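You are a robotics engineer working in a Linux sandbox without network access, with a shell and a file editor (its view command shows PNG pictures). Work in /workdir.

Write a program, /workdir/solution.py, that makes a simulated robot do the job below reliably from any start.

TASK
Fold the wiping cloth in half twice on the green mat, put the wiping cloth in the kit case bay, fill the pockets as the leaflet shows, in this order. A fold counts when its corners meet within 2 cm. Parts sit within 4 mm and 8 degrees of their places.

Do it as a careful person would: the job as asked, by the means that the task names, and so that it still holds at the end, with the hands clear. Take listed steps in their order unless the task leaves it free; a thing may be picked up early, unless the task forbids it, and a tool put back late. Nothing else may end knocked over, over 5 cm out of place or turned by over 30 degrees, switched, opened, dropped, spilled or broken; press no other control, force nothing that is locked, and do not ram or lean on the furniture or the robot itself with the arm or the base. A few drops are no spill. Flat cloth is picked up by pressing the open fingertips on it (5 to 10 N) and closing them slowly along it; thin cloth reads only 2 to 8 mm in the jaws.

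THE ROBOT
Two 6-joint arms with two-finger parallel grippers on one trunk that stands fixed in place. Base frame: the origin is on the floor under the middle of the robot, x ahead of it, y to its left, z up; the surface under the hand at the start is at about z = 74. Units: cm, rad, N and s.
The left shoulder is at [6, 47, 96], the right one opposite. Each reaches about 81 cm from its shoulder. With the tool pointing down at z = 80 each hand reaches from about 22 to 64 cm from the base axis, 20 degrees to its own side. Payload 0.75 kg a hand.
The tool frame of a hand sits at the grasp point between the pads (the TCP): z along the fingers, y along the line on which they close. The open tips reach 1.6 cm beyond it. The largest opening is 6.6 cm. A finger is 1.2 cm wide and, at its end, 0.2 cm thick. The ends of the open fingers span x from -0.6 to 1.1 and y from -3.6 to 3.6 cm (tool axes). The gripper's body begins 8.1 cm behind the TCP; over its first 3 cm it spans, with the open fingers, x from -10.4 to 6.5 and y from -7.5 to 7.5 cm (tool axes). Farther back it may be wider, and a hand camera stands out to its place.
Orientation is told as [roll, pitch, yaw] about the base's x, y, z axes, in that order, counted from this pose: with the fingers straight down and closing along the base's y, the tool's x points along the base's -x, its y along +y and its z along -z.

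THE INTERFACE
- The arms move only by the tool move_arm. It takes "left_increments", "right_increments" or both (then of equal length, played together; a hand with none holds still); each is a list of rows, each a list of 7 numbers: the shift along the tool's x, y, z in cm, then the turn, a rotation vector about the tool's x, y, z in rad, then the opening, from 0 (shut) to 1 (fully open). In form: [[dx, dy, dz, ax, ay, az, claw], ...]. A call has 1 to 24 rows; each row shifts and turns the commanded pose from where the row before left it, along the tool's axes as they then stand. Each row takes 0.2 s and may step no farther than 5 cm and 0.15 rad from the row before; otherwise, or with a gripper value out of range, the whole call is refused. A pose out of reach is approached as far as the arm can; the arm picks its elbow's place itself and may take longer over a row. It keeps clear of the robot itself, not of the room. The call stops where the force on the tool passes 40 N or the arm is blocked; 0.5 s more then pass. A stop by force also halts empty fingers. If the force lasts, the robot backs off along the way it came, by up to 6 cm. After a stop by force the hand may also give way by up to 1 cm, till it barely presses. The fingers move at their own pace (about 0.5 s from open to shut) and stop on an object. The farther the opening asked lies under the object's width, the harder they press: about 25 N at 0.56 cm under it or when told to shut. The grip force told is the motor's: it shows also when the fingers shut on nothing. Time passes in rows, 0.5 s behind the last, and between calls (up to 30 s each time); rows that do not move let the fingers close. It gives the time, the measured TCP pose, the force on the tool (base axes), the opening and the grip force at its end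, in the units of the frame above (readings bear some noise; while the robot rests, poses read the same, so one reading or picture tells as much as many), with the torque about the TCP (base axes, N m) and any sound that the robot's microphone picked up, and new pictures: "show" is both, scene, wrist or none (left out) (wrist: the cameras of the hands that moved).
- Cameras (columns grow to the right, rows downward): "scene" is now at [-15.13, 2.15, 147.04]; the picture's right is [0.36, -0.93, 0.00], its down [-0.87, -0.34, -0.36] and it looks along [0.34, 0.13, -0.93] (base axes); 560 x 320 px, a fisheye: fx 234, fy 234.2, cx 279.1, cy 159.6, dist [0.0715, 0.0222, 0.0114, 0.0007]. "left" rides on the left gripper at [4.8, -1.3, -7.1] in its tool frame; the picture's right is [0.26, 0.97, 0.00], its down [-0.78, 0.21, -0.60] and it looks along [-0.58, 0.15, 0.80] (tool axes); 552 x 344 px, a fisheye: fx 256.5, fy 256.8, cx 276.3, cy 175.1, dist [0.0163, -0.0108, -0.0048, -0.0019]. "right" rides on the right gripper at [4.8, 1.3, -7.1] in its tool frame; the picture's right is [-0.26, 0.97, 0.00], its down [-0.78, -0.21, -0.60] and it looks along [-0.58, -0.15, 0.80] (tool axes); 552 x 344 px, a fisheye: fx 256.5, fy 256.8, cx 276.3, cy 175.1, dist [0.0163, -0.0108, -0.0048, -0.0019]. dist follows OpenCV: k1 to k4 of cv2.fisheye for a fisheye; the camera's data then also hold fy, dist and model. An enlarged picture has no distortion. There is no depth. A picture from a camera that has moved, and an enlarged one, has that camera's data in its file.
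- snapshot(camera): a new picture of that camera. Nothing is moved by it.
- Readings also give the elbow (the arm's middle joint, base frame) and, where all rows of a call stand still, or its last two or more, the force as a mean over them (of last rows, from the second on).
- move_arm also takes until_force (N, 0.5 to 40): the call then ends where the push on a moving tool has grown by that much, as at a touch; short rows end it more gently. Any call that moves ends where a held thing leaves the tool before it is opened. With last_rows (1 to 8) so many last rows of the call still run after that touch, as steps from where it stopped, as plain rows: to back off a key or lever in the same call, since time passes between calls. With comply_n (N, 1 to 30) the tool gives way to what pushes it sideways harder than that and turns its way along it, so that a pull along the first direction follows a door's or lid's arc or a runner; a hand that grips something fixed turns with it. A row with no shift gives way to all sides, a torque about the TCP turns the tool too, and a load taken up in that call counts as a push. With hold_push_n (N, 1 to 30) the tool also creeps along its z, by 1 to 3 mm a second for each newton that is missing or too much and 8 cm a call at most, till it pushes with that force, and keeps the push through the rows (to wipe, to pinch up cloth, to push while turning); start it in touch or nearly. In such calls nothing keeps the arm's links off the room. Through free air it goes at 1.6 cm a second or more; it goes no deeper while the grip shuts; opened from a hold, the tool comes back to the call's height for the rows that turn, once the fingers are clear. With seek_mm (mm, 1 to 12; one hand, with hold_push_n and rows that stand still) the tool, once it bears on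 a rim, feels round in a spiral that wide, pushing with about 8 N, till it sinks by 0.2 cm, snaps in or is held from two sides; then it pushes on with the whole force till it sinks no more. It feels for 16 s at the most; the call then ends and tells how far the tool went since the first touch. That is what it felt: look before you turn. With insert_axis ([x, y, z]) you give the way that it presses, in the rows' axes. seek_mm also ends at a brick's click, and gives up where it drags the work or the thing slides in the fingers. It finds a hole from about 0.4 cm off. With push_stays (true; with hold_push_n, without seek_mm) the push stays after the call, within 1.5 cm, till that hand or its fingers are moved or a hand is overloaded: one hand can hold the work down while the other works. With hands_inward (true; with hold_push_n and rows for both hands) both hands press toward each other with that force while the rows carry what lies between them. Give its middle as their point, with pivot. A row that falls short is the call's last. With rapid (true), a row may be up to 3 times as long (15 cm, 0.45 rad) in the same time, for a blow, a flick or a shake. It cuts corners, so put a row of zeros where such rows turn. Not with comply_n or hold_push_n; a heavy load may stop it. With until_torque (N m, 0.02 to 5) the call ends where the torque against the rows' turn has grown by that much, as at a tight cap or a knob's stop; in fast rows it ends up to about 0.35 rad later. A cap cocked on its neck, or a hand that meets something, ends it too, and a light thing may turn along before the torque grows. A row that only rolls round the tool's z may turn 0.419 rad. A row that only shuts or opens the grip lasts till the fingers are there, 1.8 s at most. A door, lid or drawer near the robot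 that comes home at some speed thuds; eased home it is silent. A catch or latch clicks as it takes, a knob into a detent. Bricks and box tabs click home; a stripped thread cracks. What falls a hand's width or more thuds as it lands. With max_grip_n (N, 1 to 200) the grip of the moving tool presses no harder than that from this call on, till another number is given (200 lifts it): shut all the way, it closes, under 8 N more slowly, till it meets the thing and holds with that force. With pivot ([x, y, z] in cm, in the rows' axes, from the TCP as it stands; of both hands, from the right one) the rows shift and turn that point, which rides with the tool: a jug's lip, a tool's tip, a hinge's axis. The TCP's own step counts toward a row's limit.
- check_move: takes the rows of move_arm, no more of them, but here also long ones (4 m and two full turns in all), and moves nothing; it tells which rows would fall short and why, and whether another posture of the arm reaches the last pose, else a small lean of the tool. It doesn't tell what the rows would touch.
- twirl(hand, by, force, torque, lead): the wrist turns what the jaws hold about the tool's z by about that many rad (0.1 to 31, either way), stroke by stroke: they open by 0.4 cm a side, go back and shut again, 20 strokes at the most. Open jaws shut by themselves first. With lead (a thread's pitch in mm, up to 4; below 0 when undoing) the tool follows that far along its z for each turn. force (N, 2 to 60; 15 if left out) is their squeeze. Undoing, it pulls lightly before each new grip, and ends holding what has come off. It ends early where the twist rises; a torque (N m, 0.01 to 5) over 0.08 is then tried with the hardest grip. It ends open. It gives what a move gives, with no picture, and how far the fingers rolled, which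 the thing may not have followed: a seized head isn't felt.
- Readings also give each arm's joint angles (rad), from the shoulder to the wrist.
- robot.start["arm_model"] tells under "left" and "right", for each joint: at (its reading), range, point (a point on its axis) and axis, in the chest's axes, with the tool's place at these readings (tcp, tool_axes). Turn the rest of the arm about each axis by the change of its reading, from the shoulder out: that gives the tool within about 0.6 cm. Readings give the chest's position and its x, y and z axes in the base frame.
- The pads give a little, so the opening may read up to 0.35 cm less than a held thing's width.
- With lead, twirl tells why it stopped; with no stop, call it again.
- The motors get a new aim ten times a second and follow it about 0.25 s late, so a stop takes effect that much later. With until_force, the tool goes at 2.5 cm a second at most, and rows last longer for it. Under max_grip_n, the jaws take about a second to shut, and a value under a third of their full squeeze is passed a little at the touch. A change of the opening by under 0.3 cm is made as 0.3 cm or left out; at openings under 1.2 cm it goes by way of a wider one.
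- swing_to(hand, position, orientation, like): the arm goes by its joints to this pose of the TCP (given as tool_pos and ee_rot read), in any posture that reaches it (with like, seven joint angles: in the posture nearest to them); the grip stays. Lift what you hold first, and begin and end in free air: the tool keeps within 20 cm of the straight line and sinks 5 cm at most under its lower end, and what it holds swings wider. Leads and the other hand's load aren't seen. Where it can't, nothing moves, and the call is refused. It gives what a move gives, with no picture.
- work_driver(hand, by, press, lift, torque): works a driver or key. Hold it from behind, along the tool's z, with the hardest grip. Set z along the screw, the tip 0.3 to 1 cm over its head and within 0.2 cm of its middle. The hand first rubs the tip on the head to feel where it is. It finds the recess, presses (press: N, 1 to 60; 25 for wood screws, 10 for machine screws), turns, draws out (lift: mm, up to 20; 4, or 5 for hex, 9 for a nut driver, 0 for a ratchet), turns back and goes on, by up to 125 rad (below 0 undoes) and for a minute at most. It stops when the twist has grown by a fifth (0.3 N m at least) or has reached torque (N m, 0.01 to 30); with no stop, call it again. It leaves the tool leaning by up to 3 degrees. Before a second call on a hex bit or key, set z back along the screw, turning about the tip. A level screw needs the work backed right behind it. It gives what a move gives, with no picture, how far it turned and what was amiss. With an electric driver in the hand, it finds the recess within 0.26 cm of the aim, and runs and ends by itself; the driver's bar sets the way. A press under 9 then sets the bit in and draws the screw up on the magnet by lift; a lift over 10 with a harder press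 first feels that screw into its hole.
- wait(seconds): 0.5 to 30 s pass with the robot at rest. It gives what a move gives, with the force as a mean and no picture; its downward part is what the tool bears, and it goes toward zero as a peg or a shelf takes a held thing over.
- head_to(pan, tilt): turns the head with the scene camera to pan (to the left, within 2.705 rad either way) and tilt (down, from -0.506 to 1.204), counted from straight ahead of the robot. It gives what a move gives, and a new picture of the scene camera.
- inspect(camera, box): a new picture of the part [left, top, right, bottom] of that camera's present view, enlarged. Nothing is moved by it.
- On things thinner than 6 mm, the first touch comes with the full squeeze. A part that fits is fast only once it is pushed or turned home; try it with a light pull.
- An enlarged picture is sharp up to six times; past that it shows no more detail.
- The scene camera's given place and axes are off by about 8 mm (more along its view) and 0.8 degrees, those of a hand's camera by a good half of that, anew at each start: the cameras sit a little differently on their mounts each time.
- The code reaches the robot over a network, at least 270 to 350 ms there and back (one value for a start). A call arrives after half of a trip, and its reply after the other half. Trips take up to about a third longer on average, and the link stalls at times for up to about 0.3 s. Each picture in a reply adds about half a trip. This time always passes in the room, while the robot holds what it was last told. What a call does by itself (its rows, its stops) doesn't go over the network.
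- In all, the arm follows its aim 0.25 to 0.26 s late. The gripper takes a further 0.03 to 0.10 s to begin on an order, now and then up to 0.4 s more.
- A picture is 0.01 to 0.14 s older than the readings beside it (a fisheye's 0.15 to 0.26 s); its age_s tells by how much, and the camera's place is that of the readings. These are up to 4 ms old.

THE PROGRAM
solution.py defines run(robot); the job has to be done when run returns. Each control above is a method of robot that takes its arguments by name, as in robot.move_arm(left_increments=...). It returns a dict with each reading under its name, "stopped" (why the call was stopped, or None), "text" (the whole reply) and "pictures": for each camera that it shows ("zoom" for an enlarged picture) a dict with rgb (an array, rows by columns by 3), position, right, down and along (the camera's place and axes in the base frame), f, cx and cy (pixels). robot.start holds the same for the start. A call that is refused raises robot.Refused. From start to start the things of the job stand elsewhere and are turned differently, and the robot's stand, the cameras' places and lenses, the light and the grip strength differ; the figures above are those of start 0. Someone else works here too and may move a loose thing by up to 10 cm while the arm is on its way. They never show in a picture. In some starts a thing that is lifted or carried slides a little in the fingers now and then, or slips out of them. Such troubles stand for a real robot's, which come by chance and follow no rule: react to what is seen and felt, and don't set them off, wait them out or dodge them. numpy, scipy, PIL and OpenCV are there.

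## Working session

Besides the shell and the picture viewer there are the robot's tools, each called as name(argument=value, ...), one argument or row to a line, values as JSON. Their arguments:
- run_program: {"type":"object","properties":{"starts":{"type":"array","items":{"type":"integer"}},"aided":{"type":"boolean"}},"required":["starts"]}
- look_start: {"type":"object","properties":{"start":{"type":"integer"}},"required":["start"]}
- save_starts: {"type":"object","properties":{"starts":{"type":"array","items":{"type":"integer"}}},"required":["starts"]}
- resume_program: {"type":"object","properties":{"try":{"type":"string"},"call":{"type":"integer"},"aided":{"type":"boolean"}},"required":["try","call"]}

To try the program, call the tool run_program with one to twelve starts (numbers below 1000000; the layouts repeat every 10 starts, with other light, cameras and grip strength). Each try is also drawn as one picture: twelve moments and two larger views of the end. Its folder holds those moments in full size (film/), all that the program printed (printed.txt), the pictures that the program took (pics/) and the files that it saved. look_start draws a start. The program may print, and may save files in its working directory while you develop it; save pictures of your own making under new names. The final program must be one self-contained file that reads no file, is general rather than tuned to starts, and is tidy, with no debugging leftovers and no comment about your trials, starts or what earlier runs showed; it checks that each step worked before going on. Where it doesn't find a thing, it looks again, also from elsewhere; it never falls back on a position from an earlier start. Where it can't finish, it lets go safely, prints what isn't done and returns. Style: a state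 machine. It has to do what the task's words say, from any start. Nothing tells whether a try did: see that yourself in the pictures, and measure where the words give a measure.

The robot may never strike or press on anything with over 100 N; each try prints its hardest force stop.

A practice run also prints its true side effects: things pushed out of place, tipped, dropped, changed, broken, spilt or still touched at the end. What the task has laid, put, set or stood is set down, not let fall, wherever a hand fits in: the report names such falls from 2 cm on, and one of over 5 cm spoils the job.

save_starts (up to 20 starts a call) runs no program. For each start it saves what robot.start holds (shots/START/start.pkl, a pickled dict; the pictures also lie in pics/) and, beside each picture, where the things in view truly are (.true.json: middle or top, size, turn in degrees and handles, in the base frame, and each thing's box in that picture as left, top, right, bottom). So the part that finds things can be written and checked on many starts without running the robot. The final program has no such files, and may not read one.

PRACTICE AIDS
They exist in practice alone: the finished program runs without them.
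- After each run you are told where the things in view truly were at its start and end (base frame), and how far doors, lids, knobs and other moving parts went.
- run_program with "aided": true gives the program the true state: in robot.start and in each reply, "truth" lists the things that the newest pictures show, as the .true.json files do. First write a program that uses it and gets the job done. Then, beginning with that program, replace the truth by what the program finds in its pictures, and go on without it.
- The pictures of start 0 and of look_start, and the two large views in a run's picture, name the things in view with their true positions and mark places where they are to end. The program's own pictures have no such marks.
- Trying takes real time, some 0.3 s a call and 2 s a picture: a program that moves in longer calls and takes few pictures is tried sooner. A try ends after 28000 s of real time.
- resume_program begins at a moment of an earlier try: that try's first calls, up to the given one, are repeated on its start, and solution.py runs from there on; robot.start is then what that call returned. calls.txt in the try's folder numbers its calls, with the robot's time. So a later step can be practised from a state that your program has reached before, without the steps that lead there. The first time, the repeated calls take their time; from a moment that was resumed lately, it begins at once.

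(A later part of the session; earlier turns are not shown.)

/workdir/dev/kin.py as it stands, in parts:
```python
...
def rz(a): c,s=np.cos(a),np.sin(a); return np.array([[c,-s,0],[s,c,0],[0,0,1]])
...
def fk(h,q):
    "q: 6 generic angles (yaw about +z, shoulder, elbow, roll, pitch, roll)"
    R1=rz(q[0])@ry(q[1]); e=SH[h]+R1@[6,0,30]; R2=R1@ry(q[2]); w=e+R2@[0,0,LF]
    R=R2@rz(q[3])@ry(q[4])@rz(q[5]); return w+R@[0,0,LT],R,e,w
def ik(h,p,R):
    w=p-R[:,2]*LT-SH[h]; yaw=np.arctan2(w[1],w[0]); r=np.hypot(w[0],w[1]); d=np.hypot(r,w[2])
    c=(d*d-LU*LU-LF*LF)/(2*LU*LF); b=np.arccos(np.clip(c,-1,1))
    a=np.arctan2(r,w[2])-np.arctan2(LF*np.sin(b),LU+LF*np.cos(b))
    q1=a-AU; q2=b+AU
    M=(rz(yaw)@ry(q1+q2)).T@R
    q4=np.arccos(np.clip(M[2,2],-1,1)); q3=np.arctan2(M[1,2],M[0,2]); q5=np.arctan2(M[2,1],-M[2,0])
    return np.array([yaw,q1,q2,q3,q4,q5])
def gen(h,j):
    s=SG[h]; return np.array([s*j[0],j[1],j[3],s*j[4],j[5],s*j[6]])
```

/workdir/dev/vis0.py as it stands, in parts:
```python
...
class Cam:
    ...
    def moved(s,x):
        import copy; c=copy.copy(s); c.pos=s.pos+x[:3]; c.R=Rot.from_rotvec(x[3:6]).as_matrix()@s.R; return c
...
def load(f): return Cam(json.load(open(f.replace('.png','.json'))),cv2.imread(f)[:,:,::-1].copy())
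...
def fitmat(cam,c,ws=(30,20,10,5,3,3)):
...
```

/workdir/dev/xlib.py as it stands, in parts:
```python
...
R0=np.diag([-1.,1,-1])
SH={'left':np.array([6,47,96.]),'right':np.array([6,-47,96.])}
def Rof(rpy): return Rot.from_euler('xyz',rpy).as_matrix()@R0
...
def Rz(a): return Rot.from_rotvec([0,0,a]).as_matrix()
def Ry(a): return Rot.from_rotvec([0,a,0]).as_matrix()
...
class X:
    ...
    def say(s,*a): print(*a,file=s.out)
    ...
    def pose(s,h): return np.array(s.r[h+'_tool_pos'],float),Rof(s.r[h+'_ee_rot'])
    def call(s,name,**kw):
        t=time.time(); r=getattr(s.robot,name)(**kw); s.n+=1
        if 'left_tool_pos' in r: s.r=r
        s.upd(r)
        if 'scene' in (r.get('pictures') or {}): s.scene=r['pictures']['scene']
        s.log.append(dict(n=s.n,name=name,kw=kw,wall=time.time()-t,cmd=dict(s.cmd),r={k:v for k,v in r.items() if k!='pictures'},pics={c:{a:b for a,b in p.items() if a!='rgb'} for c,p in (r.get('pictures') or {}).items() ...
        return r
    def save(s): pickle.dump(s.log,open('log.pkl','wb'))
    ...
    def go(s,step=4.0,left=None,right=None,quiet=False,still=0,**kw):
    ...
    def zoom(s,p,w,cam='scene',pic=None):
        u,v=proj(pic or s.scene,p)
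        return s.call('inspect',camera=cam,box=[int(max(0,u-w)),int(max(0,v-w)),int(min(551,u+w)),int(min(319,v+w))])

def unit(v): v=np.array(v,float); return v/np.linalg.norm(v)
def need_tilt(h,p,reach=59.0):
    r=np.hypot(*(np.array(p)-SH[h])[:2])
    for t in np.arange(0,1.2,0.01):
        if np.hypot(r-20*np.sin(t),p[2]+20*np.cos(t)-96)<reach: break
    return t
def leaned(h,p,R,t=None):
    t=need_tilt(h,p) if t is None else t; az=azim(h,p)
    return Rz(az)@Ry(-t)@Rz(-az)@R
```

View /workdir/view/a.png

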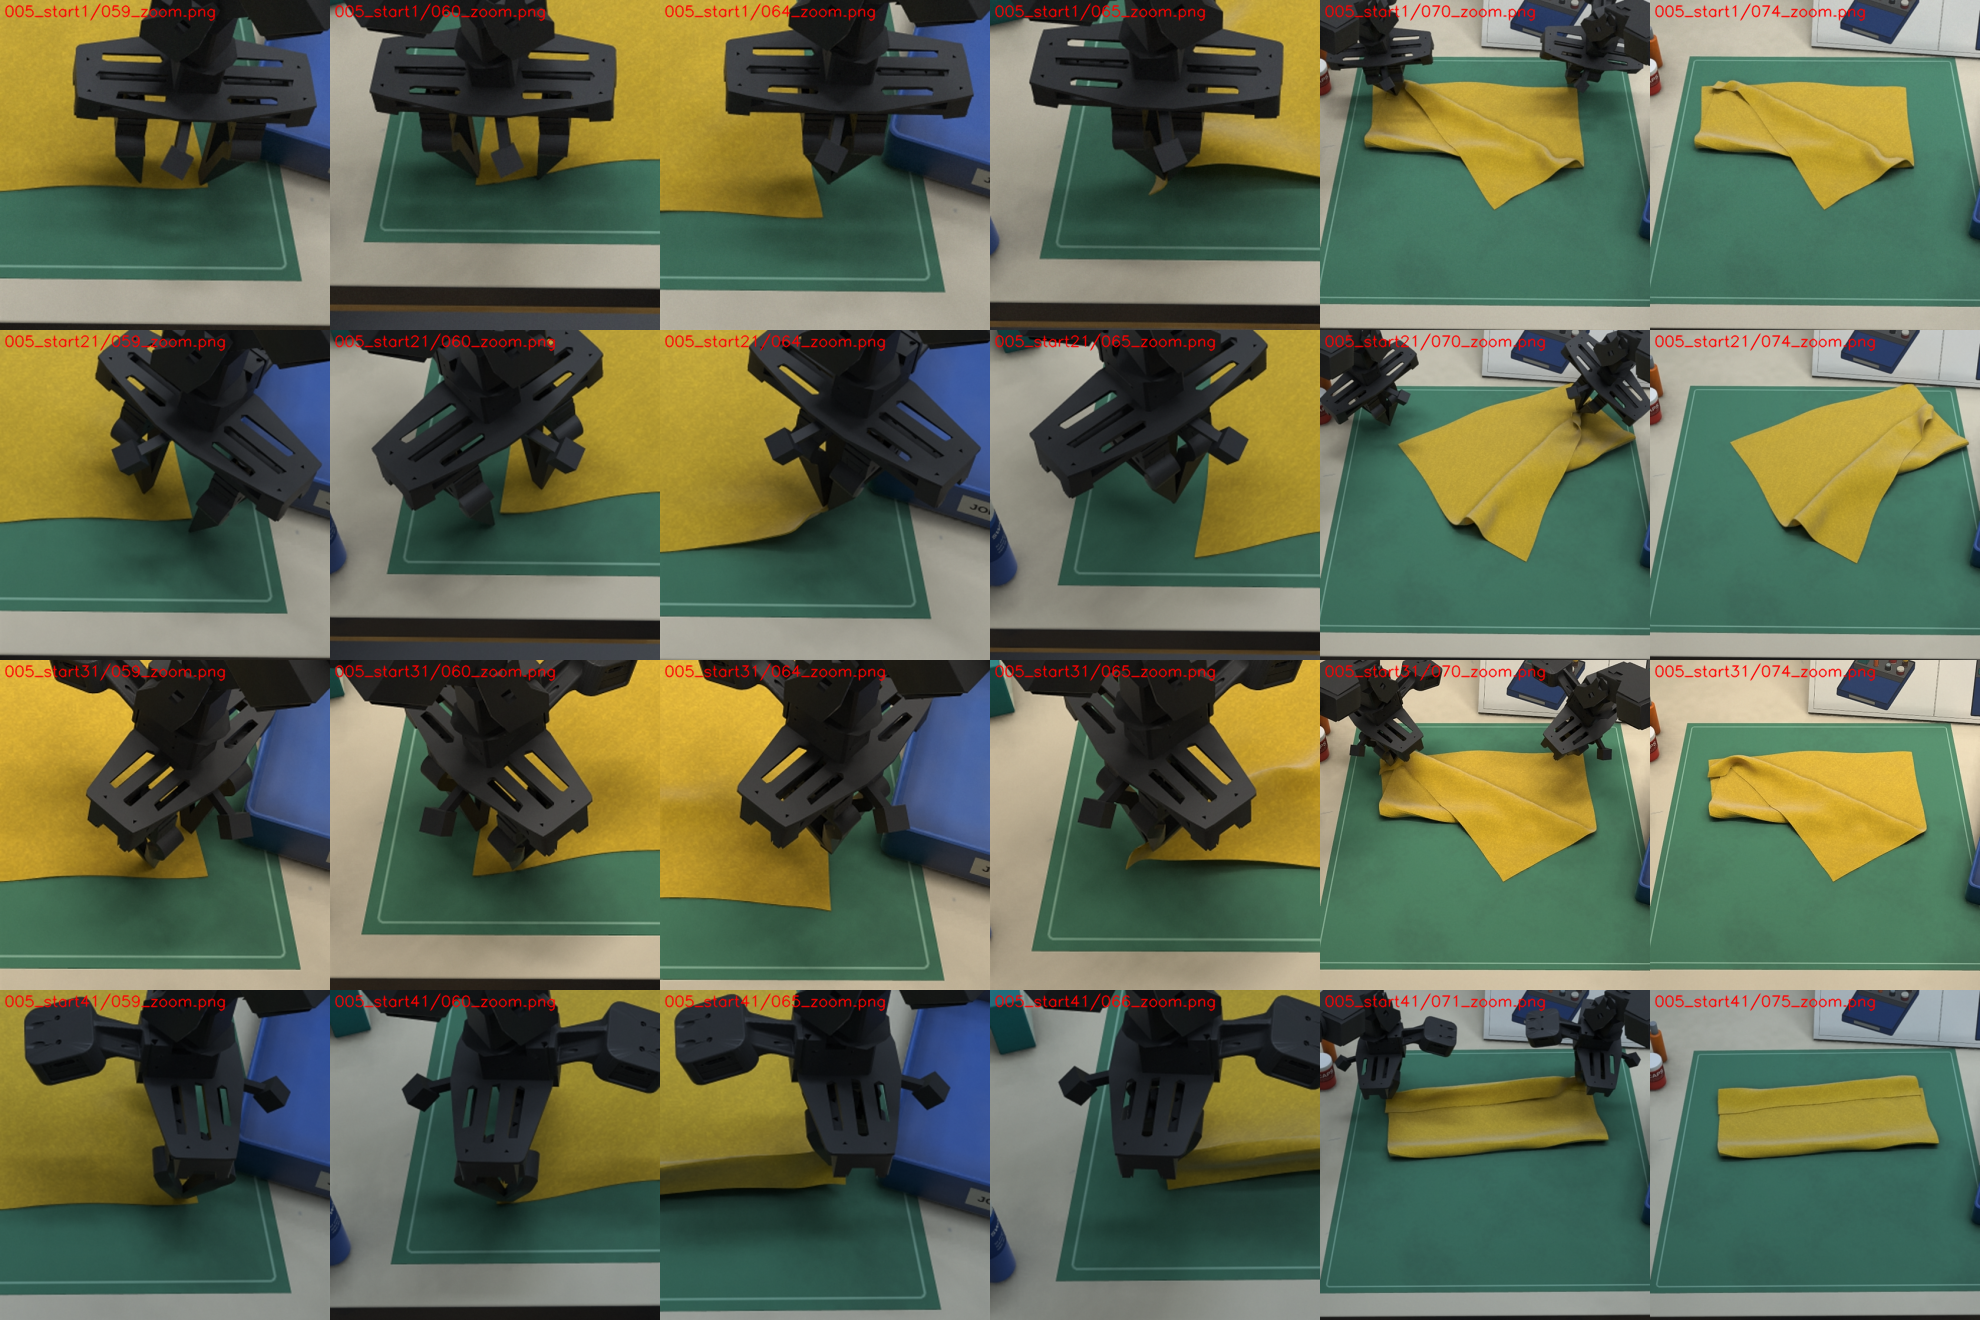

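```bash
cd /workdir; grep -h "stop stopped" runs/005_start51/log.txt | cut -c110-600; python3 - <<'E'
import pickle
L=pickle.load(open('runs/005_start1/log.pkl','rb'))
for e in L:
    if e['n'] in (41,44): print([l for l in e['r']['text'].split('\n') if not l.startswith(('left_','right_','chest','head','t:'))])
E
cat > dev/a2.py <<'E'
import pickle,sys,glob; sys.path.insert(0,'dev')
from kin import *; from vis0 import *
from xlib import Rof
np.set_printoptions(precision=2,suppress=True,linewidth=200)
out={}
for no in (1,11,21,31,41,51):
  run=f'005_start{no}'; c=[48.5,0,74]
  L=pickle.load(open(f'runs/{run}/log.pkl','rb'))
  cam=load(f'runs/{run}/pics/004_zoom.png'); r=fitmat(cam,c); print(run,'scene',r[0][:3],np.degrees(r[0][3:]))
  for h in ('right','left'):
    fs=sorted(glob.glob(f'runs/{run}/pics/*_{h}.png'))[1:]; es=[e for e in L if h in e['pics'] and h+'_tool_pos' in e['r']]
    for f,e in zip(fs,es):
        cam=load(f); r=fitmat(cam,c)
        if r is None: continue
        x=r[0]; p,R=np.array(e['r'][h+'_tool_pos']),Rof(e['r'][h+'_ee_rot']); D=Rot.from_rotvec(x[3:]).as_matrix()
        ptrue=cam.pos+x[:3]+D@(p-cam.pos)
        out.setdefault((run,h),[]).append((f,e,x,r))
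        q=gen(h,e['r'][h+'_joint angles']); A=rz(q[0])
        if no in (1,11) and r[3][:3].max()<.15: print(h[0],e['n'],'q',q,'dtcp(arm)',A.T@(ptrue-p),'rot(arm)',(A.T@np.degrees(x[3:])).round(1),r[1],'%.2f'%r[2],r[3][:3].max().round(2))
pickle.dump(out,open('dev/cal.pkl','wb'))
E
python3 dev/a2.py
```

```text
32 0.0 stop stopped in row 12 (right hand): the held thing left the tool; the commanded pose is now the measured one wall 18.3 
 0.38 0.0 stop stopped in row 12 (right hand): the held thing left the tool; the commanded pose is now the measured one wall 18.3 
["left joints allow a turn about the tool's z of: [4.014, -2.094]", "right joints allow a turn about the tool's z of: [2.094, -3.84]"]
["left joints allow a turn about the tool's z of: [4.014, -2.094]", "right joints allow a turn about the tool's z of: [2.094, -3.84]"]
005_start1 scene [ 0.33 -0.29  0.1 ] [0.28 0.39 0.6 ]
r 7 q [0.86 0.36 1.29 0.   1.5  0.86] dtcp(arm) [0.03 1.17 1.05] rot(arm) [ 0.9 -1.   0.3] [48 33 38  6] 0.05 0.07
r 8 q [1.01 0.53 1.28 0.   1.35 1.01] dtcp(arm) [0.16 1.13 0.93] rot(arm) [ 0.8 -0.9  0.1] [39 43 35 34] 0.07 0.06
r 9 q [1.01 0.54 1.28 0.   1.34 0.21] dtcp(arm) [-0.43  0.7   0.92] rot(arm) [ 0.9 -1.2  0.1] [40 33 39 36] 0.05 0.07
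r 10 q [ 1.01  0.6   1.37  0.    1.18 -0.47] dtcp(arm) [-0.57  0.11  0.92] rot(arm) [ 1.  -1.4 -0.1] [ 0 34 43 38] 0.07 0.07
r 11 q [1.03 0.85 1.06 0.   1.25 0.53] dtcp(arm) [-0.28  0.75  0.86] rot(arm) [ 0.8 -1.2 -0. ] [14 39 34 27] 0.04 0.06
r 12 q [ 0.89  0.43  1.71 -0.01  0.45  0.01] dtcp(arm) [-1.02  0.27  0.61] rot(arm) [ 0.5 -1.5 -0.5] [28 50 51 17] 0.08 0.05
r 13 q [ 0.65  0.68  1.37  0.01  0.52 -0.01] dtcp(arm) [-1.02  0.13  0.64] rot(arm) [ 0.4 -1.5 -0.5] [20 46 30  0] 0.06 0.07
r 14 q [ 0.61  0.48  1.36  0.    1.35 -0.59] dtcp(arm) [-0.58  0.05  0.98] rot(arm) [ 1.3 -1.5  0.1] [32 42 40 28] 0.07 0.06
r 15 q [ 0.39  0.52  1.17 -0.    1.46 -1.61] dtcp(arm) [-0.14 -0.62  1.01] rot(arm) [ 1.7 -1.5  0.2] [29 25 50 35] 0.06 0.09
r 16 q [ 0.39 -0.08  1.97 -0.    1.28 -0.81] dtcp(arm) [-0.65 -0.12  0.97] rot(arm) [ 1.5 -1.6  0.1] [16 49 48  5] 0.05 0.08
r 17 q [ 0.89  0.03  1.92 -0.    1.2   0.39] dtcp(arm) [-0.44  0.96  0.88] rot(arm) [ 0.8 -1.3 -0.1] [41 60 13 58] 0.06 0.09
r 18 q [ 0.63  0.73  0.94 -0.    1.48 -1.97] dtcp(arm) [ 0.27 -0.57  1.04] rot(arm) [ 1.6 -1.3  0.3] [10 41 35 46] 0.07 0.05
r 22 q [ 0.35  0.05  2.11 -0.    1.01 -0.14] dtcp(arm) [-0.66  0.36  1.08] rot(arm) [ 1.  -1.4 -0.4] [29 33  1 38] 0.06 0.09
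r 23 q [0.86 0.36 1.3  0.   1.49 0.86] dtcp(arm) [0.03 1.16 1.04] rot(arm) [ 0.9 -1.   0.3] [48 33 37  5] 0.06 0.07
l 26 q [-1.01  0.53  1.3  -0.    1.33 -1.01] dtcp(arm) [-0.47  0.57  0.05] rot(arm) [ 0.8  2.5 -0.5] [10 45 50 24] 0.09 0.06
l 27 q [-1.02  0.53  1.29 -0.    1.33 -0.22] dtcp(arm) [-0.47  0.66 -0.02] rot(arm) [ 1.3  1.9 -0.6] [34 36 45 27] 0.07 0.07
l 28 q [-1.02  0.6   1.38  0.    1.17  0.48] dtcp(arm) [-0.34  0.69 -0.04] rot(arm) [ 1.2  1.3 -0.7] [28 31  0 39] 0.06 0.08
l 29 q [-1.03  0.85  1.07 -0.    1.25 -0.53] dtcp(arm) [-0.47  0.57 -0.03] rot(arm) [ 1.1  2.2 -0.7] [28 30 37 24] 0.07 0.06
l 30 q [-0.89  0.43  1.71  0.01  0.45 -0.01] dtcp(arm) [-0.26  0.52 -0.4 ] rot(arm) [ 1.3  1.7 -0.3] [40 47 26 19] 0.10 0.06
l 31 q [-0.65  0.67  1.38  0.01  0.5  -0.  ] dtcp(arm) [-0.02  0.44 -0.4 ] rot(arm) [ 1.3  1.8 -0.2] [16 50 20  0] 0.09 0.1
l 32 q [-0.61  0.48  1.37 -0.    1.34  0.59] dtcp(arm) [-0.13  0.63  0.02] rot(arm) [ 1.3  1.3 -0.7] [34 41 50 28] 0.06 0.07
l 33 q [-0.39  0.52  1.19 -0.    1.45  1.6 ] dtcp(arm) [ 0.09  0.47 -0.08] rot(arm) [ 0.6  0.8 -0.6] [34 24 43 42] 0.07 0.08
l 36 q [-0.63  0.74  0.93  0.    1.49  1.97] dtcp(arm) [ 0.02  0.45 -0.05] rot(arm) [ 0.3  0.9 -0.5] [30 42 20 51] 0.06 0.05
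005_start11 scene [-0.92  0.06  0.33] [-0.37 -0.28  0.28]
r 7 q [0.86 0.37 1.28 0.   1.51 0.86] dtcp(arm) [0.39 0.38 0.39] rot(arm) [ 1.1 -1.1 -0.1] [48 37 29  4] 0.07 0.08
r 8 q [1.01 0.53 1.29 0.   1.34 1.01] dtcp(arm) [0.38 0.29 0.3 ] rot(arm) [ 1.  -1.1 -0.4] [42 47 29 27] 0.08 0.06
r 9 q [1.01 0.54 1.28 0.   1.34 0.21] dtcp(arm) [0.38 0.32 0.32] rot(arm) [ 1.2 -1.2 -0.4] [32 36 42 27] 0.07 0.06
r 10 q [ 1.02  0.6   1.37  0.    1.18 -0.48] dtcp(arm) [0.29 0.3  0.3 ] rot(arm) [ 1.2 -1.2 -0.5] [ 0 31 43 42] 0.08 0.08
r 11 q [1.03 0.85 1.06 0.   1.25 0.53] dtcp(arm) [0.36 0.14 0.23] rot(arm) [ 1.1 -1.2 -0.5] [25 47 35 24] 0.09 0.05
r 12 q [ 0.89  0.43  1.71  0.    0.46 -0.  ] dtcp(arm) [ 0.02 -0.02  0.53] rot(arm) [ 0.8 -1.4 -0.9] [25 50 48 15] 0.06 0.06
r 13 q [ 0.65  0.67  1.39 -0.01  0.5   0.  ] dtcp(arm) [ 0.03 -0.11  0.59] rot(arm) [ 0.9 -1.4 -0.8] [20 48 25  0] 0.06 0.08
r 14 q [ 0.6   0.49  1.36  0.    1.35 -0.6 ] dtcp(arm) [0.25 0.35 0.33] rot(arm) [ 1.4 -1.3 -0.5] [33 41 43 29] 0.07 0.05
r 15 q [ 0.39  0.52  1.18 -0.    1.46 -1.6 ] dtcp(arm) [0.1  0.24 0.37] rot(arm) [ 1.7 -1.3 -0.2] [30 22 53 40] 0.06 0.08
r 17 q [0.88 0.03 1.92 0.   1.21 0.37] dtcp(arm) [0.21 0.43 0.24] rot(arm) [ 1.1 -1.4 -0.6] [42 60 19 42] 0.07 0.08
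r 18 q [ 0.64  0.74  0.93 -0.    1.49 -1.96] dtcp(arm) [0.16 0.32 0.43] rot(arm) [ 1.4 -1.1 -0.2] [ 8 40 36 48] 0.06 0.05
r 22 q [ 0.35  0.06  2.11 -0.    1.   -0.13] dtcp(arm) [0.19 0.3  0.33] rot(arm) [ 1.3 -1.3 -0.9] [30 39  0 35] 0.05 0.08
r 23 q [0.86 0.37 1.28 0.   1.5  0.86] dtcp(arm) [0.38 0.36 0.38] rot(arm) [ 1.2 -1.2 -0.2] [48 37 30  2] 0.08 0.08
l 25 q [-0.85  0.37  1.29 -0.    1.5  -0.86] dtcp(arm) [-0.39  0.29  0.09] rot(arm) [ 0.3  1.2 -0.4] [22 33 60  1] 0.08 0.1
l 26 q [-1.02  0.53  1.29 -0.    1.34 -1.02] dtcp(arm) [-0.3   0.23  0.05] rot(arm) [ 0.4  1.2 -0.6] [18 45 52 26] 0.08 0.06
l 27 q [-1.02  0.53  1.29 -0.    1.33 -0.22] dtcp(arm) [-0.58  0.3  -0.06] rot(arm) [ 0.1  1.3 -0.6] [36 37 48 31] 0.06 0.07
l 28 q [-1.02  0.6   1.38 -0.    1.17  0.48] dtcp(arm) [-0.62  0.49 -0.02] rot(arm) [-0.1  1.7 -0.7] [32 30  0 44] 0.06 0.08
l 29 q [-1.03  0.85  1.07 -0.    1.24 -0.52] dtcp(arm) [-0.44  0.27 -0.06] rot(arm) [ 0.1  1.3 -0.7] [31 33 35 26] 0.08 0.06
l 30 q [-0.89  0.43  1.71  0.    0.45  0.  ] dtcp(arm) [-0.35  0.19 -0.47] rot(arm) [ 0.1  1.4 -1.1] [43 52 25 19] 0.09 0.06
l 31 q [-0.65  0.68  1.37  0.01  0.52 -0.  ] dtcp(arm) [-0.18  0.07 -0.47] rot(arm) [ 0.3  1.5 -0.9] [21 50 21  0] 0.06 0.08
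l 32 q [-0.61  0.49  1.35  0.    1.35  0.59] dtcp(arm) [-0.45  0.48 -0.04] rot(arm) [-0.   1.8 -0.6] [39 43 50 26] 0.05 0.06
l 33 q [-0.39  0.53  1.17  0.    1.46  1.61] dtcp(arm) [-0.2   0.72 -0.12] rot(arm) [ 0.3  2.2 -0.5] [40 24 43 42] 0.09 0.08
l 36 q [-0.63  0.75  0.93  0.    1.49  1.97] dtcp(arm) [-0.24  0.77 -0.08] rot(arm) [ 0.5  2.3 -0.5] [34 42 22 50] 0.06 0.05
l 37 q [-0.86  0.4   1.28 -0.    1.5  -0.85] dtcp(arm) [-0.29  0.33  0.14] rot(arm) [ 0.2  1.3 -0.4] [20 33 60  1] 0.08 0.09
l 50 q [-0.52  1.13  0.69  0.    1.15  1.05] dtcp(arm) [-0.32  0.37  0.03] rot(arm) [ 0.2  1.9 -0.6] [19 16 13 13] 0.07 0.1
005_start21 scene [-0.13  0.14 -0.36] [0.09 0.06 0.62]
005_start31 scene [-0.1  -0.18  0.7 ] [ 0.2  -0.1   0.27]
005_start41 scene [-1.27 -0.08  0.73] [ 0.8  -0.13  0.04]
005_start51 scene [-0.91  0.64 -0.33] [-0.1   0.39 -0.62]
```

```bash
cd /workdir; cat > dev/a4.py <<'E'
import pickle,sys,glob; sys.path.insert(0,'dev')
from kin import *; from vis0 import *
from xlib import Rof
np.set_printoptions(precision=2,suppress=True,linewidth=200)
D=pickle.load(open('dev/cal.pkl','rb'))
mode=sys.argv[1]
for (run,h),obs in D.items():
    O=[]
    for f,e,x,r in obs:
        if r[3][:3].max()>.11 or r[2]>.12 or e['n']>38 or np.sort(r[1])[1]<14: continue
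        cam=Cam(json.load(open(f.replace('.png','.json')))); t=cam.moved(x)
        p,R=np.array(e['r'][h+'_tool_pos']),Rof(e['r'][h+'_ee_rot'])
        # tool pose from camera pose (more precise)
        O.append((p,R,cam,t))
    Rc=Rot.from_matrix([R.T@c.R for p,R,c,t in O]).mean().as_matrix(); pc=np.mean([R.T@(c.pos-p) for p,R,c,t in O],0)
    Q=[]
    for p,R,c,t in O:
        R2=c.R@Rc.T; Q.append((ik(h,c.pos-R2@pc,R2),t))
    def res(v,full=False):
        out=[]
        for q,t in Q:
            dq=v[6:12].copy()
            p,R,e,w=fk(h,q+dq)
            if mode=='b':
                R=Rot.from_rotvec(v[12:15]).as_matrix()@R; p=p+v[15:18]
            if mode=='c':
                A=rz(q[0]); R=Rot.from_rotvec(A@v[12:15]).as_matrix()@R; p=p+A@v[15:18]
            cp=p+R@(pc+v[:3]); cR=R@Rot.from_rotvec(v[3:6]).as_matrix()@Rc
            dr=Rot.from_matrix(t.R@cR.T).as_rotvec(); dp=t.pos-cp+np.cross(dr,p-cp)
            A=rz(q[0]); out.append(np.r_[A.T@dp,A.T@np.degrees(dr)])
        out=np.array(out)
        if full: return out
        return np.r_[(out/[.08,.08,.08,.2,.2,.2]).ravel(),v[:3]/.4,v[3:6]/.008,v[6:12]/np.array([.02,.02,.02,.04,.04,.04]),v[12:15]/.04,v[15:18]/.5]
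    r=least_squares(res,np.zeros(18),loss='soft_l1'); v=r.x
    print(run[4:],h[0],len(Q),'cam',v[:3],np.degrees(v[3:6]).round(1),'dq',np.degrees(v[6:12]).round(1),'' if mode=='a' else (np.degrees(v[12:15]).round(1),v[15:]),'rms',res(v,True).std(0))
print(pc,Rc)
E
python3 dev/a4.py a; python3 dev/a4.py c
```

```text
start1 r 14 cam [ 0.86  0.39 -0.93] [ 0.4 -0.3 -0.1] dq [-0.3 -0.2  0.4  1.4 -1.2 -0.7]  rms [0.04 0.08 0.08 0.11 0.08 0.04]
start1 l 9 cam [ 0.09  0.17 -0.04] [-0.7  0.2  0. ] dq [ 0.2  0.7 -1.1  0.6  1.9  0.7]  rms [0.1  0.08 0.04 0.09 0.08 0.04]
start11 r 13 cam [-0.01  0.12 -0.3 ] [ 0.1 -0.2 -0. ] dq [-0.3 -0.3  0.4  1.4 -1.3 -0.3]  rms [0.04 0.07 0.06 0.12 0.07 0.03]
start11 l 11 cam [ 0.27 -0.01 -0.03] [ 0.5 -0.2  0. ] dq [ 0.3  0.7 -1.1  0.5  2.1  0.7]  rms [0.1  0.11 0.06 0.1  0.07 0.07]
start21 r 14 cam [-0.25 -0.23  0.71] [ 0.4 -0.4  0. ] dq [-0.5 -0.6  0.9  1.4 -1.4 -0.2]  rms [0.07 0.09 0.09 0.13 0.08 0.03]
start21 l 10 cam [ 0.14 -0.11 -0.22] [-0.1 -0.1  0. ] dq [ 0.1  0.9 -1.3  0.6  2.   0.3]  rms [0.09 0.1  0.05 0.07 0.1  0.07]
start31 r 13 cam [ 0.12 -0.09  0.22] [-0.  -0.5 -0. ] dq [-0.4 -0.4  0.5  1.4 -1.2 -0.4]  rms [0.04 0.09 0.1  0.14 0.07 0.05]
start31 l 9 cam [ 0.1   0.14 -0.15] [ 0.4 -0.1  0. ] dq [ 0.2  0.7 -1.2  0.5  2.   0.7]  rms [0.11 0.1  0.04 0.1  0.06 0.04]
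start41 r 14 cam [ 0.53 -0.02 -0.48] [-0.1  0.  -0. ] dq [-0.5 -0.7  1.1  1.3 -1.3 -0.7]  rms [1.52 0.51 0.87 0.71 0.2  0.8 ]
start41 l 9 cam [-0.04  0.35  0.54] [ 0.1  0.2 -0. ] dq [ 0.1  0.7 -1.2  0.4  2.   0.6]  rms [0.09 0.11 0.05 0.08 0.04 0.06]
start51 r 13 cam [-0.34  0.02  0.07] [ 0.4 -0.2 -0. ] dq [-0.5 -0.9  1.3  1.4 -1.5 -0.8]  rms [0.09 0.11 0.1  0.09 0.08 0.03]
start51 l 10 cam [0.31 0.08 0.05] [-0.1 -0.   0. ] dq [ 0.1  0.8 -1.1  0.5  2.   0.6]  rms [0.09 0.07 0.05 0.07 0.07 0.07]
[ 4.83 -1.2  -7.1 ] [[ 0.26 -0.78 -0.58]
 [ 0.97  0.21  0.15]
 [ 0.   -0.6   0.8 ]]
start1 r 14 cam [ 0.86  0.39 -0.84] [ 0.3 -0.3 -0. ] dq [-0.3 -0.   0.3  1.5 -1.5 -0.7] (array([-0.2,  0.1,  0.1]), array([-0.12, -0.03,  0.21])) rms [0.05 0.07 0.07 0.11 0.08 0.05]
start1 l 9 cam [0.06 0.14 0.15] [-0.8  0.1 -0. ] dq [-0.1  0.1  0.3  0.9  1.5  0.4] (array([-0.3, -0.3,  0.1]), array([0.43, 0.25, 0.34])) rms [0.08 0.04 0.03 0.04 0.06 0.06]
start11 r 13 cam [-0.01  0.11 -0.27] [ 0.1 -0.2 -0. ] dq [-0.5 -0.2  0.4  1.7 -1.4 -0.4] (array([-0.3,  0.1,  0.1]), array([-0.06,  0.08,  0.07])) rms [0.04 0.06 0.06 0.11 0.08 0.04]
start11 l 11 cam [ 0.27 -0.03  0.15] [ 0.4 -0.2  0. ] dq [-0.3  0.3 -0.1  1.1  1.6  0.4] (array([-0.7, -0. ,  0.4]), array([0.27, 0.31, 0.28])) rms [0.08 0.05 0.07 0.05 0.06 0.06]
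start21 r 14 cam [-0.25 -0.21  0.72] [ 0.4 -0.3  0. ] dq [-0.2 -0.  -0.1  1.5 -1.4 -0. ] (array([-0.2,  0.4, -0.1]), array([-0.47, -0.33, -0.06])) rms [0.05 0.08 0.06 0.13 0.08 0.03]
start21 l 10 cam [ 0.13 -0.12 -0.03] [-0.1 -0.1  0. ] dq [-0.3  0.4 -0.   1.1  1.5  0.2] (array([-0.6, -0.2,  0.5]), array([0.4 , 0.21, 0.36])) rms [0.06 0.05 0.06 0.06 0.08 0.05]
start31 r 13 cam [ 0.12 -0.09  0.33] [-0.1 -0.4 -0. ] dq [-0.2 -0.1  0.3  1.7 -1.6 -0.5] (array([-0.4,  0.3, -0.2]), array([-0.26, -0.33,  0.23])) rms [0.04 0.07 0.08 0.14 0.07 0.06]
start31 l 9 cam [0.07 0.1  0.09] [ 0.3 -0.1  0. ] dq [-0.2  0.1  0.4  1.1  1.3  0.4] (array([-0.6, -0.2,  0.2]), array([0.47, 0.17, 0.5 ])) rms [0.08 0.05 0.03 0.04 0.05 0.07]
start41 r 14 cam [ 0.51 -0.04 -0.46] [-0.1  0.1 -0. ] dq [-0.7 -0.   0.1  1.5 -1.2 -0.5] (array([-0.3,  0.2,  0.5]), array([-0.45,  0.1 ,  0.06])) rms [1.54 0.5  0.82 0.7  0.2  0.8 ]
start41 l 9 cam [-0.05  0.33  0.74] [ 0.   0.1 -0. ] dq [-0.3 -0.1  0.3  0.9  1.3  0.5] (array([-0.5, -0. ,  0.5]), array([0.44, 0.28, 0.23])) rms [0.06 0.07 0.04 0.06 0.03 0.07]
start51 r 13 cam [-0.36  0.03  0.06] [ 0.4 -0.1 -0. ] dq [-0.5 -0.  -0.1  1.6 -1.4 -0.7] (array([-0.3,  0.5,  0.1]), array([-0.65, -0.06, -0.09])) rms [0.04 0.11 0.06 0.1  0.08 0.04]
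start51 l 10 cam [0.3  0.07 0.25] [-0.1 -0.   0. ] dq [-0.3  0.1  0.2  0.9  1.6  0.4] (array([-0.5, -0.2,  0.3]), array([0.42, 0.19, 0.27])) rms [0.05 0.03 0.05 0.04 0.06 0.06]
[ 4.83 -1.2  -7.1 ] [[ 0.26 -0.78 -0.58]
 [ 0.97  0.21  0.15]
 [ 0.   -0.6   0.8 ]]
```

```bash
cd /workdir; cat > dev/e3.py <<'E'
def run(robot):
    x=X(robot)
    try: main(x)
    finally: x.save()
def cloth(x,tag):
    x.zoom([42,0,74] if tag!='bay' else x.truth['kit case bay']['top'],47 if tag!='bay' else 36)
    t=x.truth['wiping cloth']; C=np.array(t['own_corners']); D=np.linalg.norm(C[:,None]-C[None],axis=-1)
    x.say('##',tag,t['own_corners'],t['lies_open'],t['top_z'],np.sort(D[np.triu_indices(4,1)]).round(1)); return t
def pinch(x,G,RR,op=1.0,f=7):
    both=lambda f:{h:f(h) for h in G}
    x.go(**both(lambda h:[([*G[h][:2],86],RR[h],op),([*G[h][:2],78.0],None)]),still=3)
    x.go(**both(lambda h:[(x.cmd[h][0]+[*(G[h]-x.pose(h)[0])[:2],0],None,op,10)]),hold_push_n=f)
    x.go(**both(lambda h:[(x.cmd[h][0],None,0,7)]),hold_push_n=f,still=1)
    for h in G: x.cmd[h]=(np.r_[x.cmd[h][0][:2],x.pose(h)[0][2]-1.2],x.cmd[h][1])
def lay(x,G,RR,d,end,tilt,top=93,L=13):
    "d: direction of travel; end: tip place of the middle at the end"
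    both=lambda f:{h:f(h) for h in G}
    mid=np.mean([G[h] for h in G],0); off={h:(G[h]-mid)*[1,1,0] for h in G}; ax=np.cross([0,0,1],d)
    start=np.array(end)-d*(L+1)
    x.go(**both(lambda h:[([*G[h][:2],top],leaned(h,[*G[h][:2],top],RR[h]))]),step=1.5)
    P=lambda h,p,z:np.r_[(p+off[h])[:2],z]
    x.go(**both(lambda h:[(P(h,start,top),leaned(h,P(h,start,top),RR[h]))]),step=1.5,still=3)
    x.zoom(np.r_[start[:2],84],47)
    def way(h):
        o=[]
        for t in np.linspace(0,1,15)[1:]:
            Q=Rot.from_rotvec(ax*tilt*t).as_matrix()
            tip=P(h,start+d*(L+1)*t,74.9+(top-3-1.6-74.9)*(1-t)); R=Q@RR[h]
            R=leaned(h,tip+[0,0,2],R,max(0,need_tilt(h,tip+[0,0,2])-tilt*t*max(0,-d[:2]@unit((tip-SH[h])[:2]))))
            o.append((tip-R[:,2]*1.6,R))
        return o
    x.go(**both(way),step=2,still=1)
    x.zoom(np.r_[end[:2],76],47)
    x.go(**both(lambda h:[(x.cmd[h][0]+[0,0,.5],None,0.2),(x.cmd[h][0]+d*5+[0,0,.8],None,.2,5),(x.cmd[h][0]+d*6+[0,0,12],None)]),step=2)
    x.go(**both(lambda h:[([32,32*np.sign(SH[h][1]),98],R0,1)]))
def main(x):
    x.go(left=[([32,36,102],R0)],right=[([32,-36,102],R0)])
    x.call('head_to',pan=0,tilt=0.8)
    v=x.no//10
    C=np.array(cloth(x,'start')['corners'])
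    near={'left':C[np.argmax(C[:,1]-C[:,0])],'right':C[np.argmax(-C[:,1]-C[:,0])]}
    far={'left':C[np.argmax(C[:,1]+C[:,0])],'right':C[np.argmax(-C[:,1]+C[:,0])]}
    M={h:(near[h]+far[h])/2 for h in near}; u=unit(M['left']-M['right']); a=np.arctan2(u[1],u[0])-np.pi/2
    G={'left':M['left']-u*2.2,'right':M['right']+u*2.2}
    RR={'left':Rz(a-np.pi/2)@R0,'right':Rz(a+np.pi/2)@R0}
    pinch(x,G,{h:leaned(h,G[h]+[0,0,2],RR[h]) for h in G})
    mx=x.truth['green mat']['top'][0]
    d=-np.array([np.cos(a),np.sin(a),0])
    lay(x,G,RR,d,[mx-22+5,1,0],[.6,.3][v%2])
    t=cloth(x,'fold1')
    C=np.array(t['own_corners']); l=C[np.argsort(C[:,1])]; a_,b_=l[:2].mean(0),l[2:].mean(0); u=unit((b_-a_)*[1,1,0]); n=np.cross(u,[0,0,1])
    a=np.arctan2(u[1],u[0])-np.pi/2; e=(a_+b_)/2
    if v%4<2:
        G={'right':e-n*8}; RR={'right':Rz(a)@R0}
    else:
        G={'right':e-n*13.8,'left':e-n*1.6}; RR={'right':Rz(a+np.pi)@Ry(.17)@R0,'left':Rz(a)@Ry(.17)@R0}
        x.go(right=[([28,-20,96],Rz(1.6)@R0)])
    pinch(x,G,{h:leaned(h,G[h]+[0,0,2],RR[h]) for h in G})
    lay(x,G,RR,-u,[(e-n*8)[0],-6 if len(G)==1 else -4,0],[.6,.3][v%2] if len(G)==1 else .15)
    t=cloth(x,'fold2')
E
cat dev/xlib.py dev/e3.py > solution.py
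```

```text
(no output)
```

run_program(
  starts=[1,13,26,38,44,52],
  aided=true,
)

```text
start 1: the program ran to its end; ended at 67 s after 25 calls; force stops 0; side effects: none; picture: runs/006_start1/film.png
truly, at the start (base frame, cm): wiping cloth middle [48.6, -0.1, 74.1], its own corners [[30.6, 15.3, 74.1], [33.2, -16.9, 74.1], [65.5, -14.9, 74.1], [62.9, 17.3, 74.1]], 100% lying open; green mat top [48.5, 0.0, 74.0], turned -90.0 degrees; kit case bay top [41.4, -34.6, 74.4], turned -110.0 degrees; kit case middle [46.9, -36.6, 76.0], turned -110.0 degrees; air duster can middle [58.2, 45.7, 78.8], turned 67.0 degrees; swab tube middle [27.6, 26.1, 78.2], turned 11.0 degrees; solvent bottle middle [38.5, 38.1, 78.2], turned -166.0 degrees; grease stick middle [49.1, 36.4, 77.7], turned -159.0 degrees; wipes box middle [48.0, 29.0, 76.9], turned 17.0 degrees; ferrule cleaner middle [68.4, 27.1, 78.0], turned -70.0 degrees; eye loupe middle [55.3, 38.1, 76.5], turned -148.0 degrees; dust cap pot middle [63.0, 27.1, 76.5], turned -57.0 degrees
truly, at the end (base frame, cm): wiping cloth middle [39.2, -1.6, 75.2], its own corners [[29.1, 7.4, 74.1], [35.5, 2.7, 74.1], [50.4, 1.7, 74.1], [35.6, 2.7, 74.6]], 32% lying open; green mat top [48.5, 0.0, 74.0], turned -90.0 degrees; kit case bay top [41.5, -36.2, 74.4], turned -109.0 degrees; kit case middle [47.1, -38.1, 76.0], turned -109.0 degrees; swab tube middle [27.6, 26.1, 78.2], turned 11.0 degrees; solvent bottle middle [38.5, 38.1, 78.2], turned -166.0 degrees; wipes box middle [48.0, 29.0, 76.9], turned 17.0 degrees; ferrule cleaner middle [68.4, 27.1, 78.0], turned -70.0 degrees; eye loupe middle [55.3, 38.1, 76.5], turned -148.0 degrees; dust cap pot middle [63.0, 27.1, 76.5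], turned -57.0 degrees; black coax plug middle [42.7, -56.6, 74.7], turned 86.0 degrees; black coax jumper middle [34.1, -59.0, 74.3]; black coax plug middle [42.7, -61.4, 74.7], turned 85.0 degrees

start 13: the program ran to its end; ended at 69 s after 25 calls; force stops 0; side effects: none; picture: runs/006_start13/film.png
truly, at the start (base frame, cm): wiping cloth middle [39.8, 6.1, 74.1], its own corners [[24.3, 23.9, 74.1], [22.4, -8.4, 74.1], [54.5, -10.9, 74.1], [56.5, 21.3, 74.1]], 100% lying open; green mat top [43.5, 5.0, 74.0], turned -90.0 degrees; kit case bay top [40.2, -36.2, 74.4], turned -89.0 degrees; kit case middle [46.1, -36.2, 76.0], turned -89.0 degrees; air duster can middle [51.9, 37.9, 78.8], turned -20.0 degrees; swab tube middle [30.0, 34.2, 78.2], turned 108.0 degrees; solvent bottle middle [65.4, 30.3, 78.2], turned 106.0 degrees; grease stick middle [59.5, 32.1, 77.7], turned -95.0 degrees; wipes box middle [35.9, 50.6, 76.9], turned -119.0 degrees; ferrule cleaner middle [23.8, 36.1, 78.0], turned 35.0 degrees; eye loupe middle [42.4, 40.3, 76.5], turned 45.0 degrees; dust cap pot middle [68.0, 43.3, 76.5], turned 7.0 degrees; leaflet middle [75.2, -14.9, 87.3], turned -94.0 degrees
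truly, at the end (base frame, cm): wiping cloth middle [35.3, 14.5, 75.1], its own corners [[36.9, 22.6, 74.1], [21.7, 12.5, 74.1], [50.2, 3.5, 74.1], [41.3, 20.8, 75.1]], 44% lying open; green mat top [43.5, 5.0, 74.0], turned -90.0 degrees; kit case bay top [40.2, -36.2, 74.4], turned -89.0 degrees; kit case middle [46.1, -36.2, 76.0], turned -89.0 degrees; air duster can middle [51.9, 37.9, 78.8], turned -20.0 degrees; swab tube middle [30.0, 34.2, 78.2], turned 108.0 degrees; solvent bottle middle [65.4, 30.3, 78.2], turned 106.0 degrees; grease stick middle [59.5, 32.1, 77.7], turned -95.0 degrees; wipes box middle [35.9, 50.6, 76.9], turned -119.0 degrees; ferrule cleaner middle [23.8, 36.1, 78.0], turned 35.0 degrees; eye loupe middle [42.4, 40.3, 76.5], turned 45.0 degrees; dust cap pot middle [68.0, 43.3, 76.5], turned 7.0 degrees; black coax plug middle [37.7, -51.6, 74.7], turned 86.0 degrees; black coax jumper middle [29.1, -54.0, 74.3]; black coax plug middle [37.7, -56.4, 74.7], turned 85.0 degrees; yellow coax jumper middle [53.9, -54.0, 74.3]

start 26: the program ran to its end; ended at 72 s after 26 calls; force stops 0; side effects: none; picture: runs/006_start26/film.png
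truly, at the start (base frame, cm): wiping cloth middle [43.2, 8.7, 74.1], its own corners [[24.7, 23.4, 74.1], [28.5, -8.7, 74.1], [60.6, -5.4, 74.1], [56.8, 26.6, 74.1]], 100% lying open; green mat top [43.5, 5.0, 74.0], turned -90.0 degrees; kit case bay top [38.0, -32.7, 74.4], turned -91.0 degrees; kit case middle [43.9, -32.8, 76.0], turned -91.0 degrees; air duster can middle [29.5, 54.3, 78.8], turned -9.0 degrees; swab tube middle [46.1, 38.1, 78.2], turned -157.0 degrees; solvent bottle middle [63.3, 42.7, 78.2], turned -18.0 degrees; grease stick middle [50.5, 29.3, 77.7], turned -138.0 degrees; wipes box middle [54.1, 36.0, 76.9], turned -44.0 degrees; ferrule cleaner middle [27.6, 43.0, 78.0], turned -79.0 degrees; eye loupe middle [36.3, 33.0, 76.5], turned 168.0 degrees; dust cap pot middle [27.9, 32.9, 76.5], turned 120.0 degrees; leaflet middle [72.6, -17.7, 87.3], turned -90.0 degrees
truly, at the end (base frame, cm): wiping cloth middle [36.6, -8.5, 75.0], its own corners [[24.1, 1.8, 74.1], [41.0, -15.4, 74.1], [38.9, -19.8, 74.1], [51.0, 1.7, 74.1]], 47% lying open; green mat top [43.5, 5.0, 74.0], turned -90.0 degrees; kit case bay top [38.0, -32.7, 74.4], turned -91.0 degrees; kit case middle [43.9, -32.8, 76.0], turned -91.0 degrees; air duster can middle [29.5, 54.3, 78.8], turned -9.0 degrees; swab tube middle [46.1, 38.1, 78.2], turned -157.0 degrees; solvent bottle middle [63.3, 42.7, 78.2], turned -18.0 degrees; grease stick middle [50.5, 29.3, 77.7], turned -138.0 degrees; wipes box middle [54.1, 36.0, 76.9], turned -44.0 degrees; ferrule cleaner middle [27.6, 43.0, 78.0], turned -79.0 degrees; eye loupe middle [36.3, 33.0, 76.5], turned 168.0 degrees; dust cap pot middle [27.9, 32.9, 76.5], turned 120.0 degrees; black coax plug middle [37.7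, -51.6, 74.7], turned 86.0 degrees; black coax jumper middle [29.1, -54.0, 74.3]; yellow coax plug middle [45.3, -51.6, 74.7], turned -93.0 degrees; black coax plug middle [37.7, -56.4, 74.7], turned 85.0 degrees

start 38: the program ran to its end; ended at 63 s after 26 calls; force stops 0; side effects: none; picture: runs/006_start38/film.png
truly, at the start (base frame, cm): wiping cloth middle [48.6, -0.1, 74.1], its own corners [[30.6, 15.3, 74.1], [33.2, -16.9, 74.1], [65.5, -14.9, 74.1], [62.9, 17.3, 74.1]], 100% lying open; green mat top [48.5, 0.0, 74.0], turned -90.0 degrees; kit case bay top [41.8, -32.9, 74.4], turned -96.0 degrees; kit case middle [47.6, -33.5, 76.0], turned -96.0 degrees; air duster can middle [44.8, 29.6, 78.8], turned 157.0 degrees; swab tube middle [57.2, 37.9, 78.2], turned 38.0 degrees; solvent bottle middle [71.9, 23.8, 78.2], turned -29.0 degrees; grease stick middle [65.0, 27.0, 77.7], turned -102.0 degrees; wipes box middle [45.1, 46.9, 76.9], turned 16.0 degrees; ferrule cleaner middle [29.2, 33.0, 78.0], turned -178.0 degrees; eye loupe middle [36.5, 38.9, 76.5], turned -155.0 degrees; dust cap pot middle [30.0, 27.2, 76.5], turned 41.0 degrees
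truly, at the end (base frame, cm): wiping cloth middle [42.4, 6.3, 75.2], its own corners [[47.0, 14.6, 74.1], [49.2, -9.1, 74.1], [50.3, 18.8, 74.1], [42.4, 13.9, 75.5]], 35% lying open; green mat top [48.5, 0.0, 74.0], turned -90.0 degrees; kit case bay top [41.8, -32.9, 74.4], turned -96.0 degrees; kit case middle [47.6, -33.5, 76.0], turned -96.0 degrees; air duster can middle [44.8, 29.6, 78.8], turned 157.0 degrees; swab tube middle [57.2, 37.9, 78.2], turned 38.0 degrees; solvent bottle middle [71.9, 23.8, 78.2], turned -29.0 degrees; grease stick middle [65.0, 27.0, 77.7], turned -102.0 degrees; wipes box middle [45.1, 46.9, 76.9], turned 16.0 degrees; ferrule cleaner middle [29.2, 33.0, 78.0], turned -178.0 degrees; eye loupe middle [36.5, 38.9, 76.5], turned -155.0 degrees; dust cap pot middle [30.0, 27.2, 76.5], turned 41.0 degrees; black coax jumper middle [34.1, -59.0, 74.3]

start 44: the program ran to its end; ended at 64 s after 25 calls; force stops 0; side effects: none; picture: runs/006_start44/film.png
truly, at the start (base frame, cm): wiping cloth middle [47.5, 5.6, 74.1], its own corners [[28.6, 19.7, 74.1], [33.4, -12.2, 74.1], [65.4, -8.0, 74.4], [60.6, 23.9, 74.1]], 100% lying open; green mat top [43.5, 5.0, 74.0], turned -90.0 degrees; kit case bay top [45.4, -33.8, 74.4], turned 98.0 degrees; kit case middle [39.5, -34.6, 76.0], turned 98.0 degrees; air duster can middle [30.9, 41.7, 78.8], turned 116.0 degrees; swab tube middle [68.8, 23.4, 78.2], turned -51.0 degrees; solvent bottle middle [59.4, 37.6, 78.2], turned 132.0 degrees; grease stick middle [23.5, 36.2, 77.7], turned 58.0 degrees; wipes box middle [29.0, 33.7, 76.9], turned -107.0 degrees; ferrule cleaner middle [35.6, 28.7, 78.0], turned -95.0 degrees; eye loupe middle [44.8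, 30.7, 76.5], turned 34.0 degrees; dust cap pot middle [52.9, 41.4, 76.5], turned 78.0 degrees
truly, at the end (base frame, cm): wiping cloth middle [40.6, -4.4, 75.1], its own corners [[33.3, 11.9, 74.1], [38.0, -16.2, 74.1], [33.8, -14.9, 74.1], [58.4, 0.1, 74.1]], 51% lying open; green mat top [43.5, 5.0, 74.0], turned -90.0 degrees; kit case bay top [45.4, -33.8, 74.4], turned 98.0 degrees; kit case middle [39.5, -34.6, 76.0], turned 98.0 degrees; air duster can middle [30.9, 41.7, 78.8], turned 116.0 degrees; swab tube middle [68.8, 23.4, 78.2], turned -51.0 degrees; solvent bottle middle [59.4, 37.6, 78.2], turned 132.0 degrees; grease stick middle [23.5, 36.2, 77.7], turned 58.0 degrees; wipes box middle [29.0, 33.7, 76.9], turned -107.0 degrees; ferrule cleaner middle [35.6, 28.7, 78.0], turned -95.0 degrees; eye loupe middle [44.8, 30.7, 76.5], turned 34.0 degrees; dust cap pot middle [52.9, 41.4, 76.5], turned 78.0 degrees; black coax plug middle [37.7, -51.6, 74.7], turned 86.0 degrees; yellow coax plug middle [45.3, -51.6, 74.7], turned -93.0 degrees; black coax jumper middle [29.1, -54.0, 74.3]; black coax plug middle [37.7, -56.4, 74.7], turned 85.0 degrees

start 52: the program ran to its end; ended at 64 s after 25 calls; force stops 1, the hardest at 46 N; side effects: none; picture: runs/006_start52/film.png
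truly, at the start (base frame, cm): wiping cloth middle [46.5, 2.5, 74.1], its own corners [[28.0, 17.2, 74.1], [31.8, -14.9, 74.1], [63.9, -11.7, 74.1], [60.1, 20.4, 74.1]], 100% lying open; green mat top [48.5, 0.0, 74.0], turned -90.0 degrees; kit case bay top [45.9, -32.8, 74.4], turned -87.0 degrees; kit case middle [51.8, -32.4, 76.0], turned -87.0 degrees; air duster can middle [33.8, 42.9, 78.8], turned 108.0 degrees; swab tube middle [44.9, 26.8, 78.2], turned 20.0 degrees; solvent bottle middle [50.8, 31.5, 78.2], turned 27.0 degrees; grease stick middle [67.7, 42.3, 77.7], turned 81.0 degrees; wipes box middle [47.7, 41.3, 76.9], turned -134.0 degrees; ferrule cleaner middle [68.7, 27.5, 78.0], turned 110.0 degrees; eye loupe middle [54.2, 44.1, 76.5], turned -32.0 degrees; dust cap pot middle [31.2, 31.9, 76.5], turned -146.0 degrees
truly, at the end (base frame, cm): wiping cloth middle [34.4, 0.1, 74.2], its own corners [[45.8, 13.6, 74.1], [34.9, -16.8, 74.1], [38.1, -17.6, 74.1], [47.0, 13.3, 74.1]], 56% lying open; green mat top [48.5, 0.0, 74.0], turned -90.0 degrees; kit case bay top [45.9, -32.8, 74.4], turned -87.0 degrees; kit case middle [51.8, -32.4, 76.0], turned -87.0 degrees; air duster can middle [33.8, 42.9, 78.8], turned 108.0 degrees; swab tube middle [44.9, 26.8, 78.2], turned 20.0 degrees; solvent bottle middle [50.8, 31.5, 78.2], turned 27.0 degrees; grease stick middle [67.7, 42.3, 77.7], turned 81.0 degrees; wipes box middle [47.7, 41.3, 76.9], turned -134.0 degrees; ferrule cleaner middle [68.7, 27.5, 78.0], turned 110.0 degrees; dust cap pot middle [31.2, 31.9, 76.5], turned -146.0 degrees; black coax plug middle [42.7, -56.6, 74.7], turned 86.0 degrees; black coax jumper middle [34.1, -59.0, 74.3]; yellow coax plug middle [50.3,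 -56.6, 74.7], turned -93.0 degrees; black coax plug middle [42.7, -61.4, 74.7], turned 85.0 degrees; yellow coax plug middle [50.3, -61.4, 74.7], turned -91.0 degrees
```

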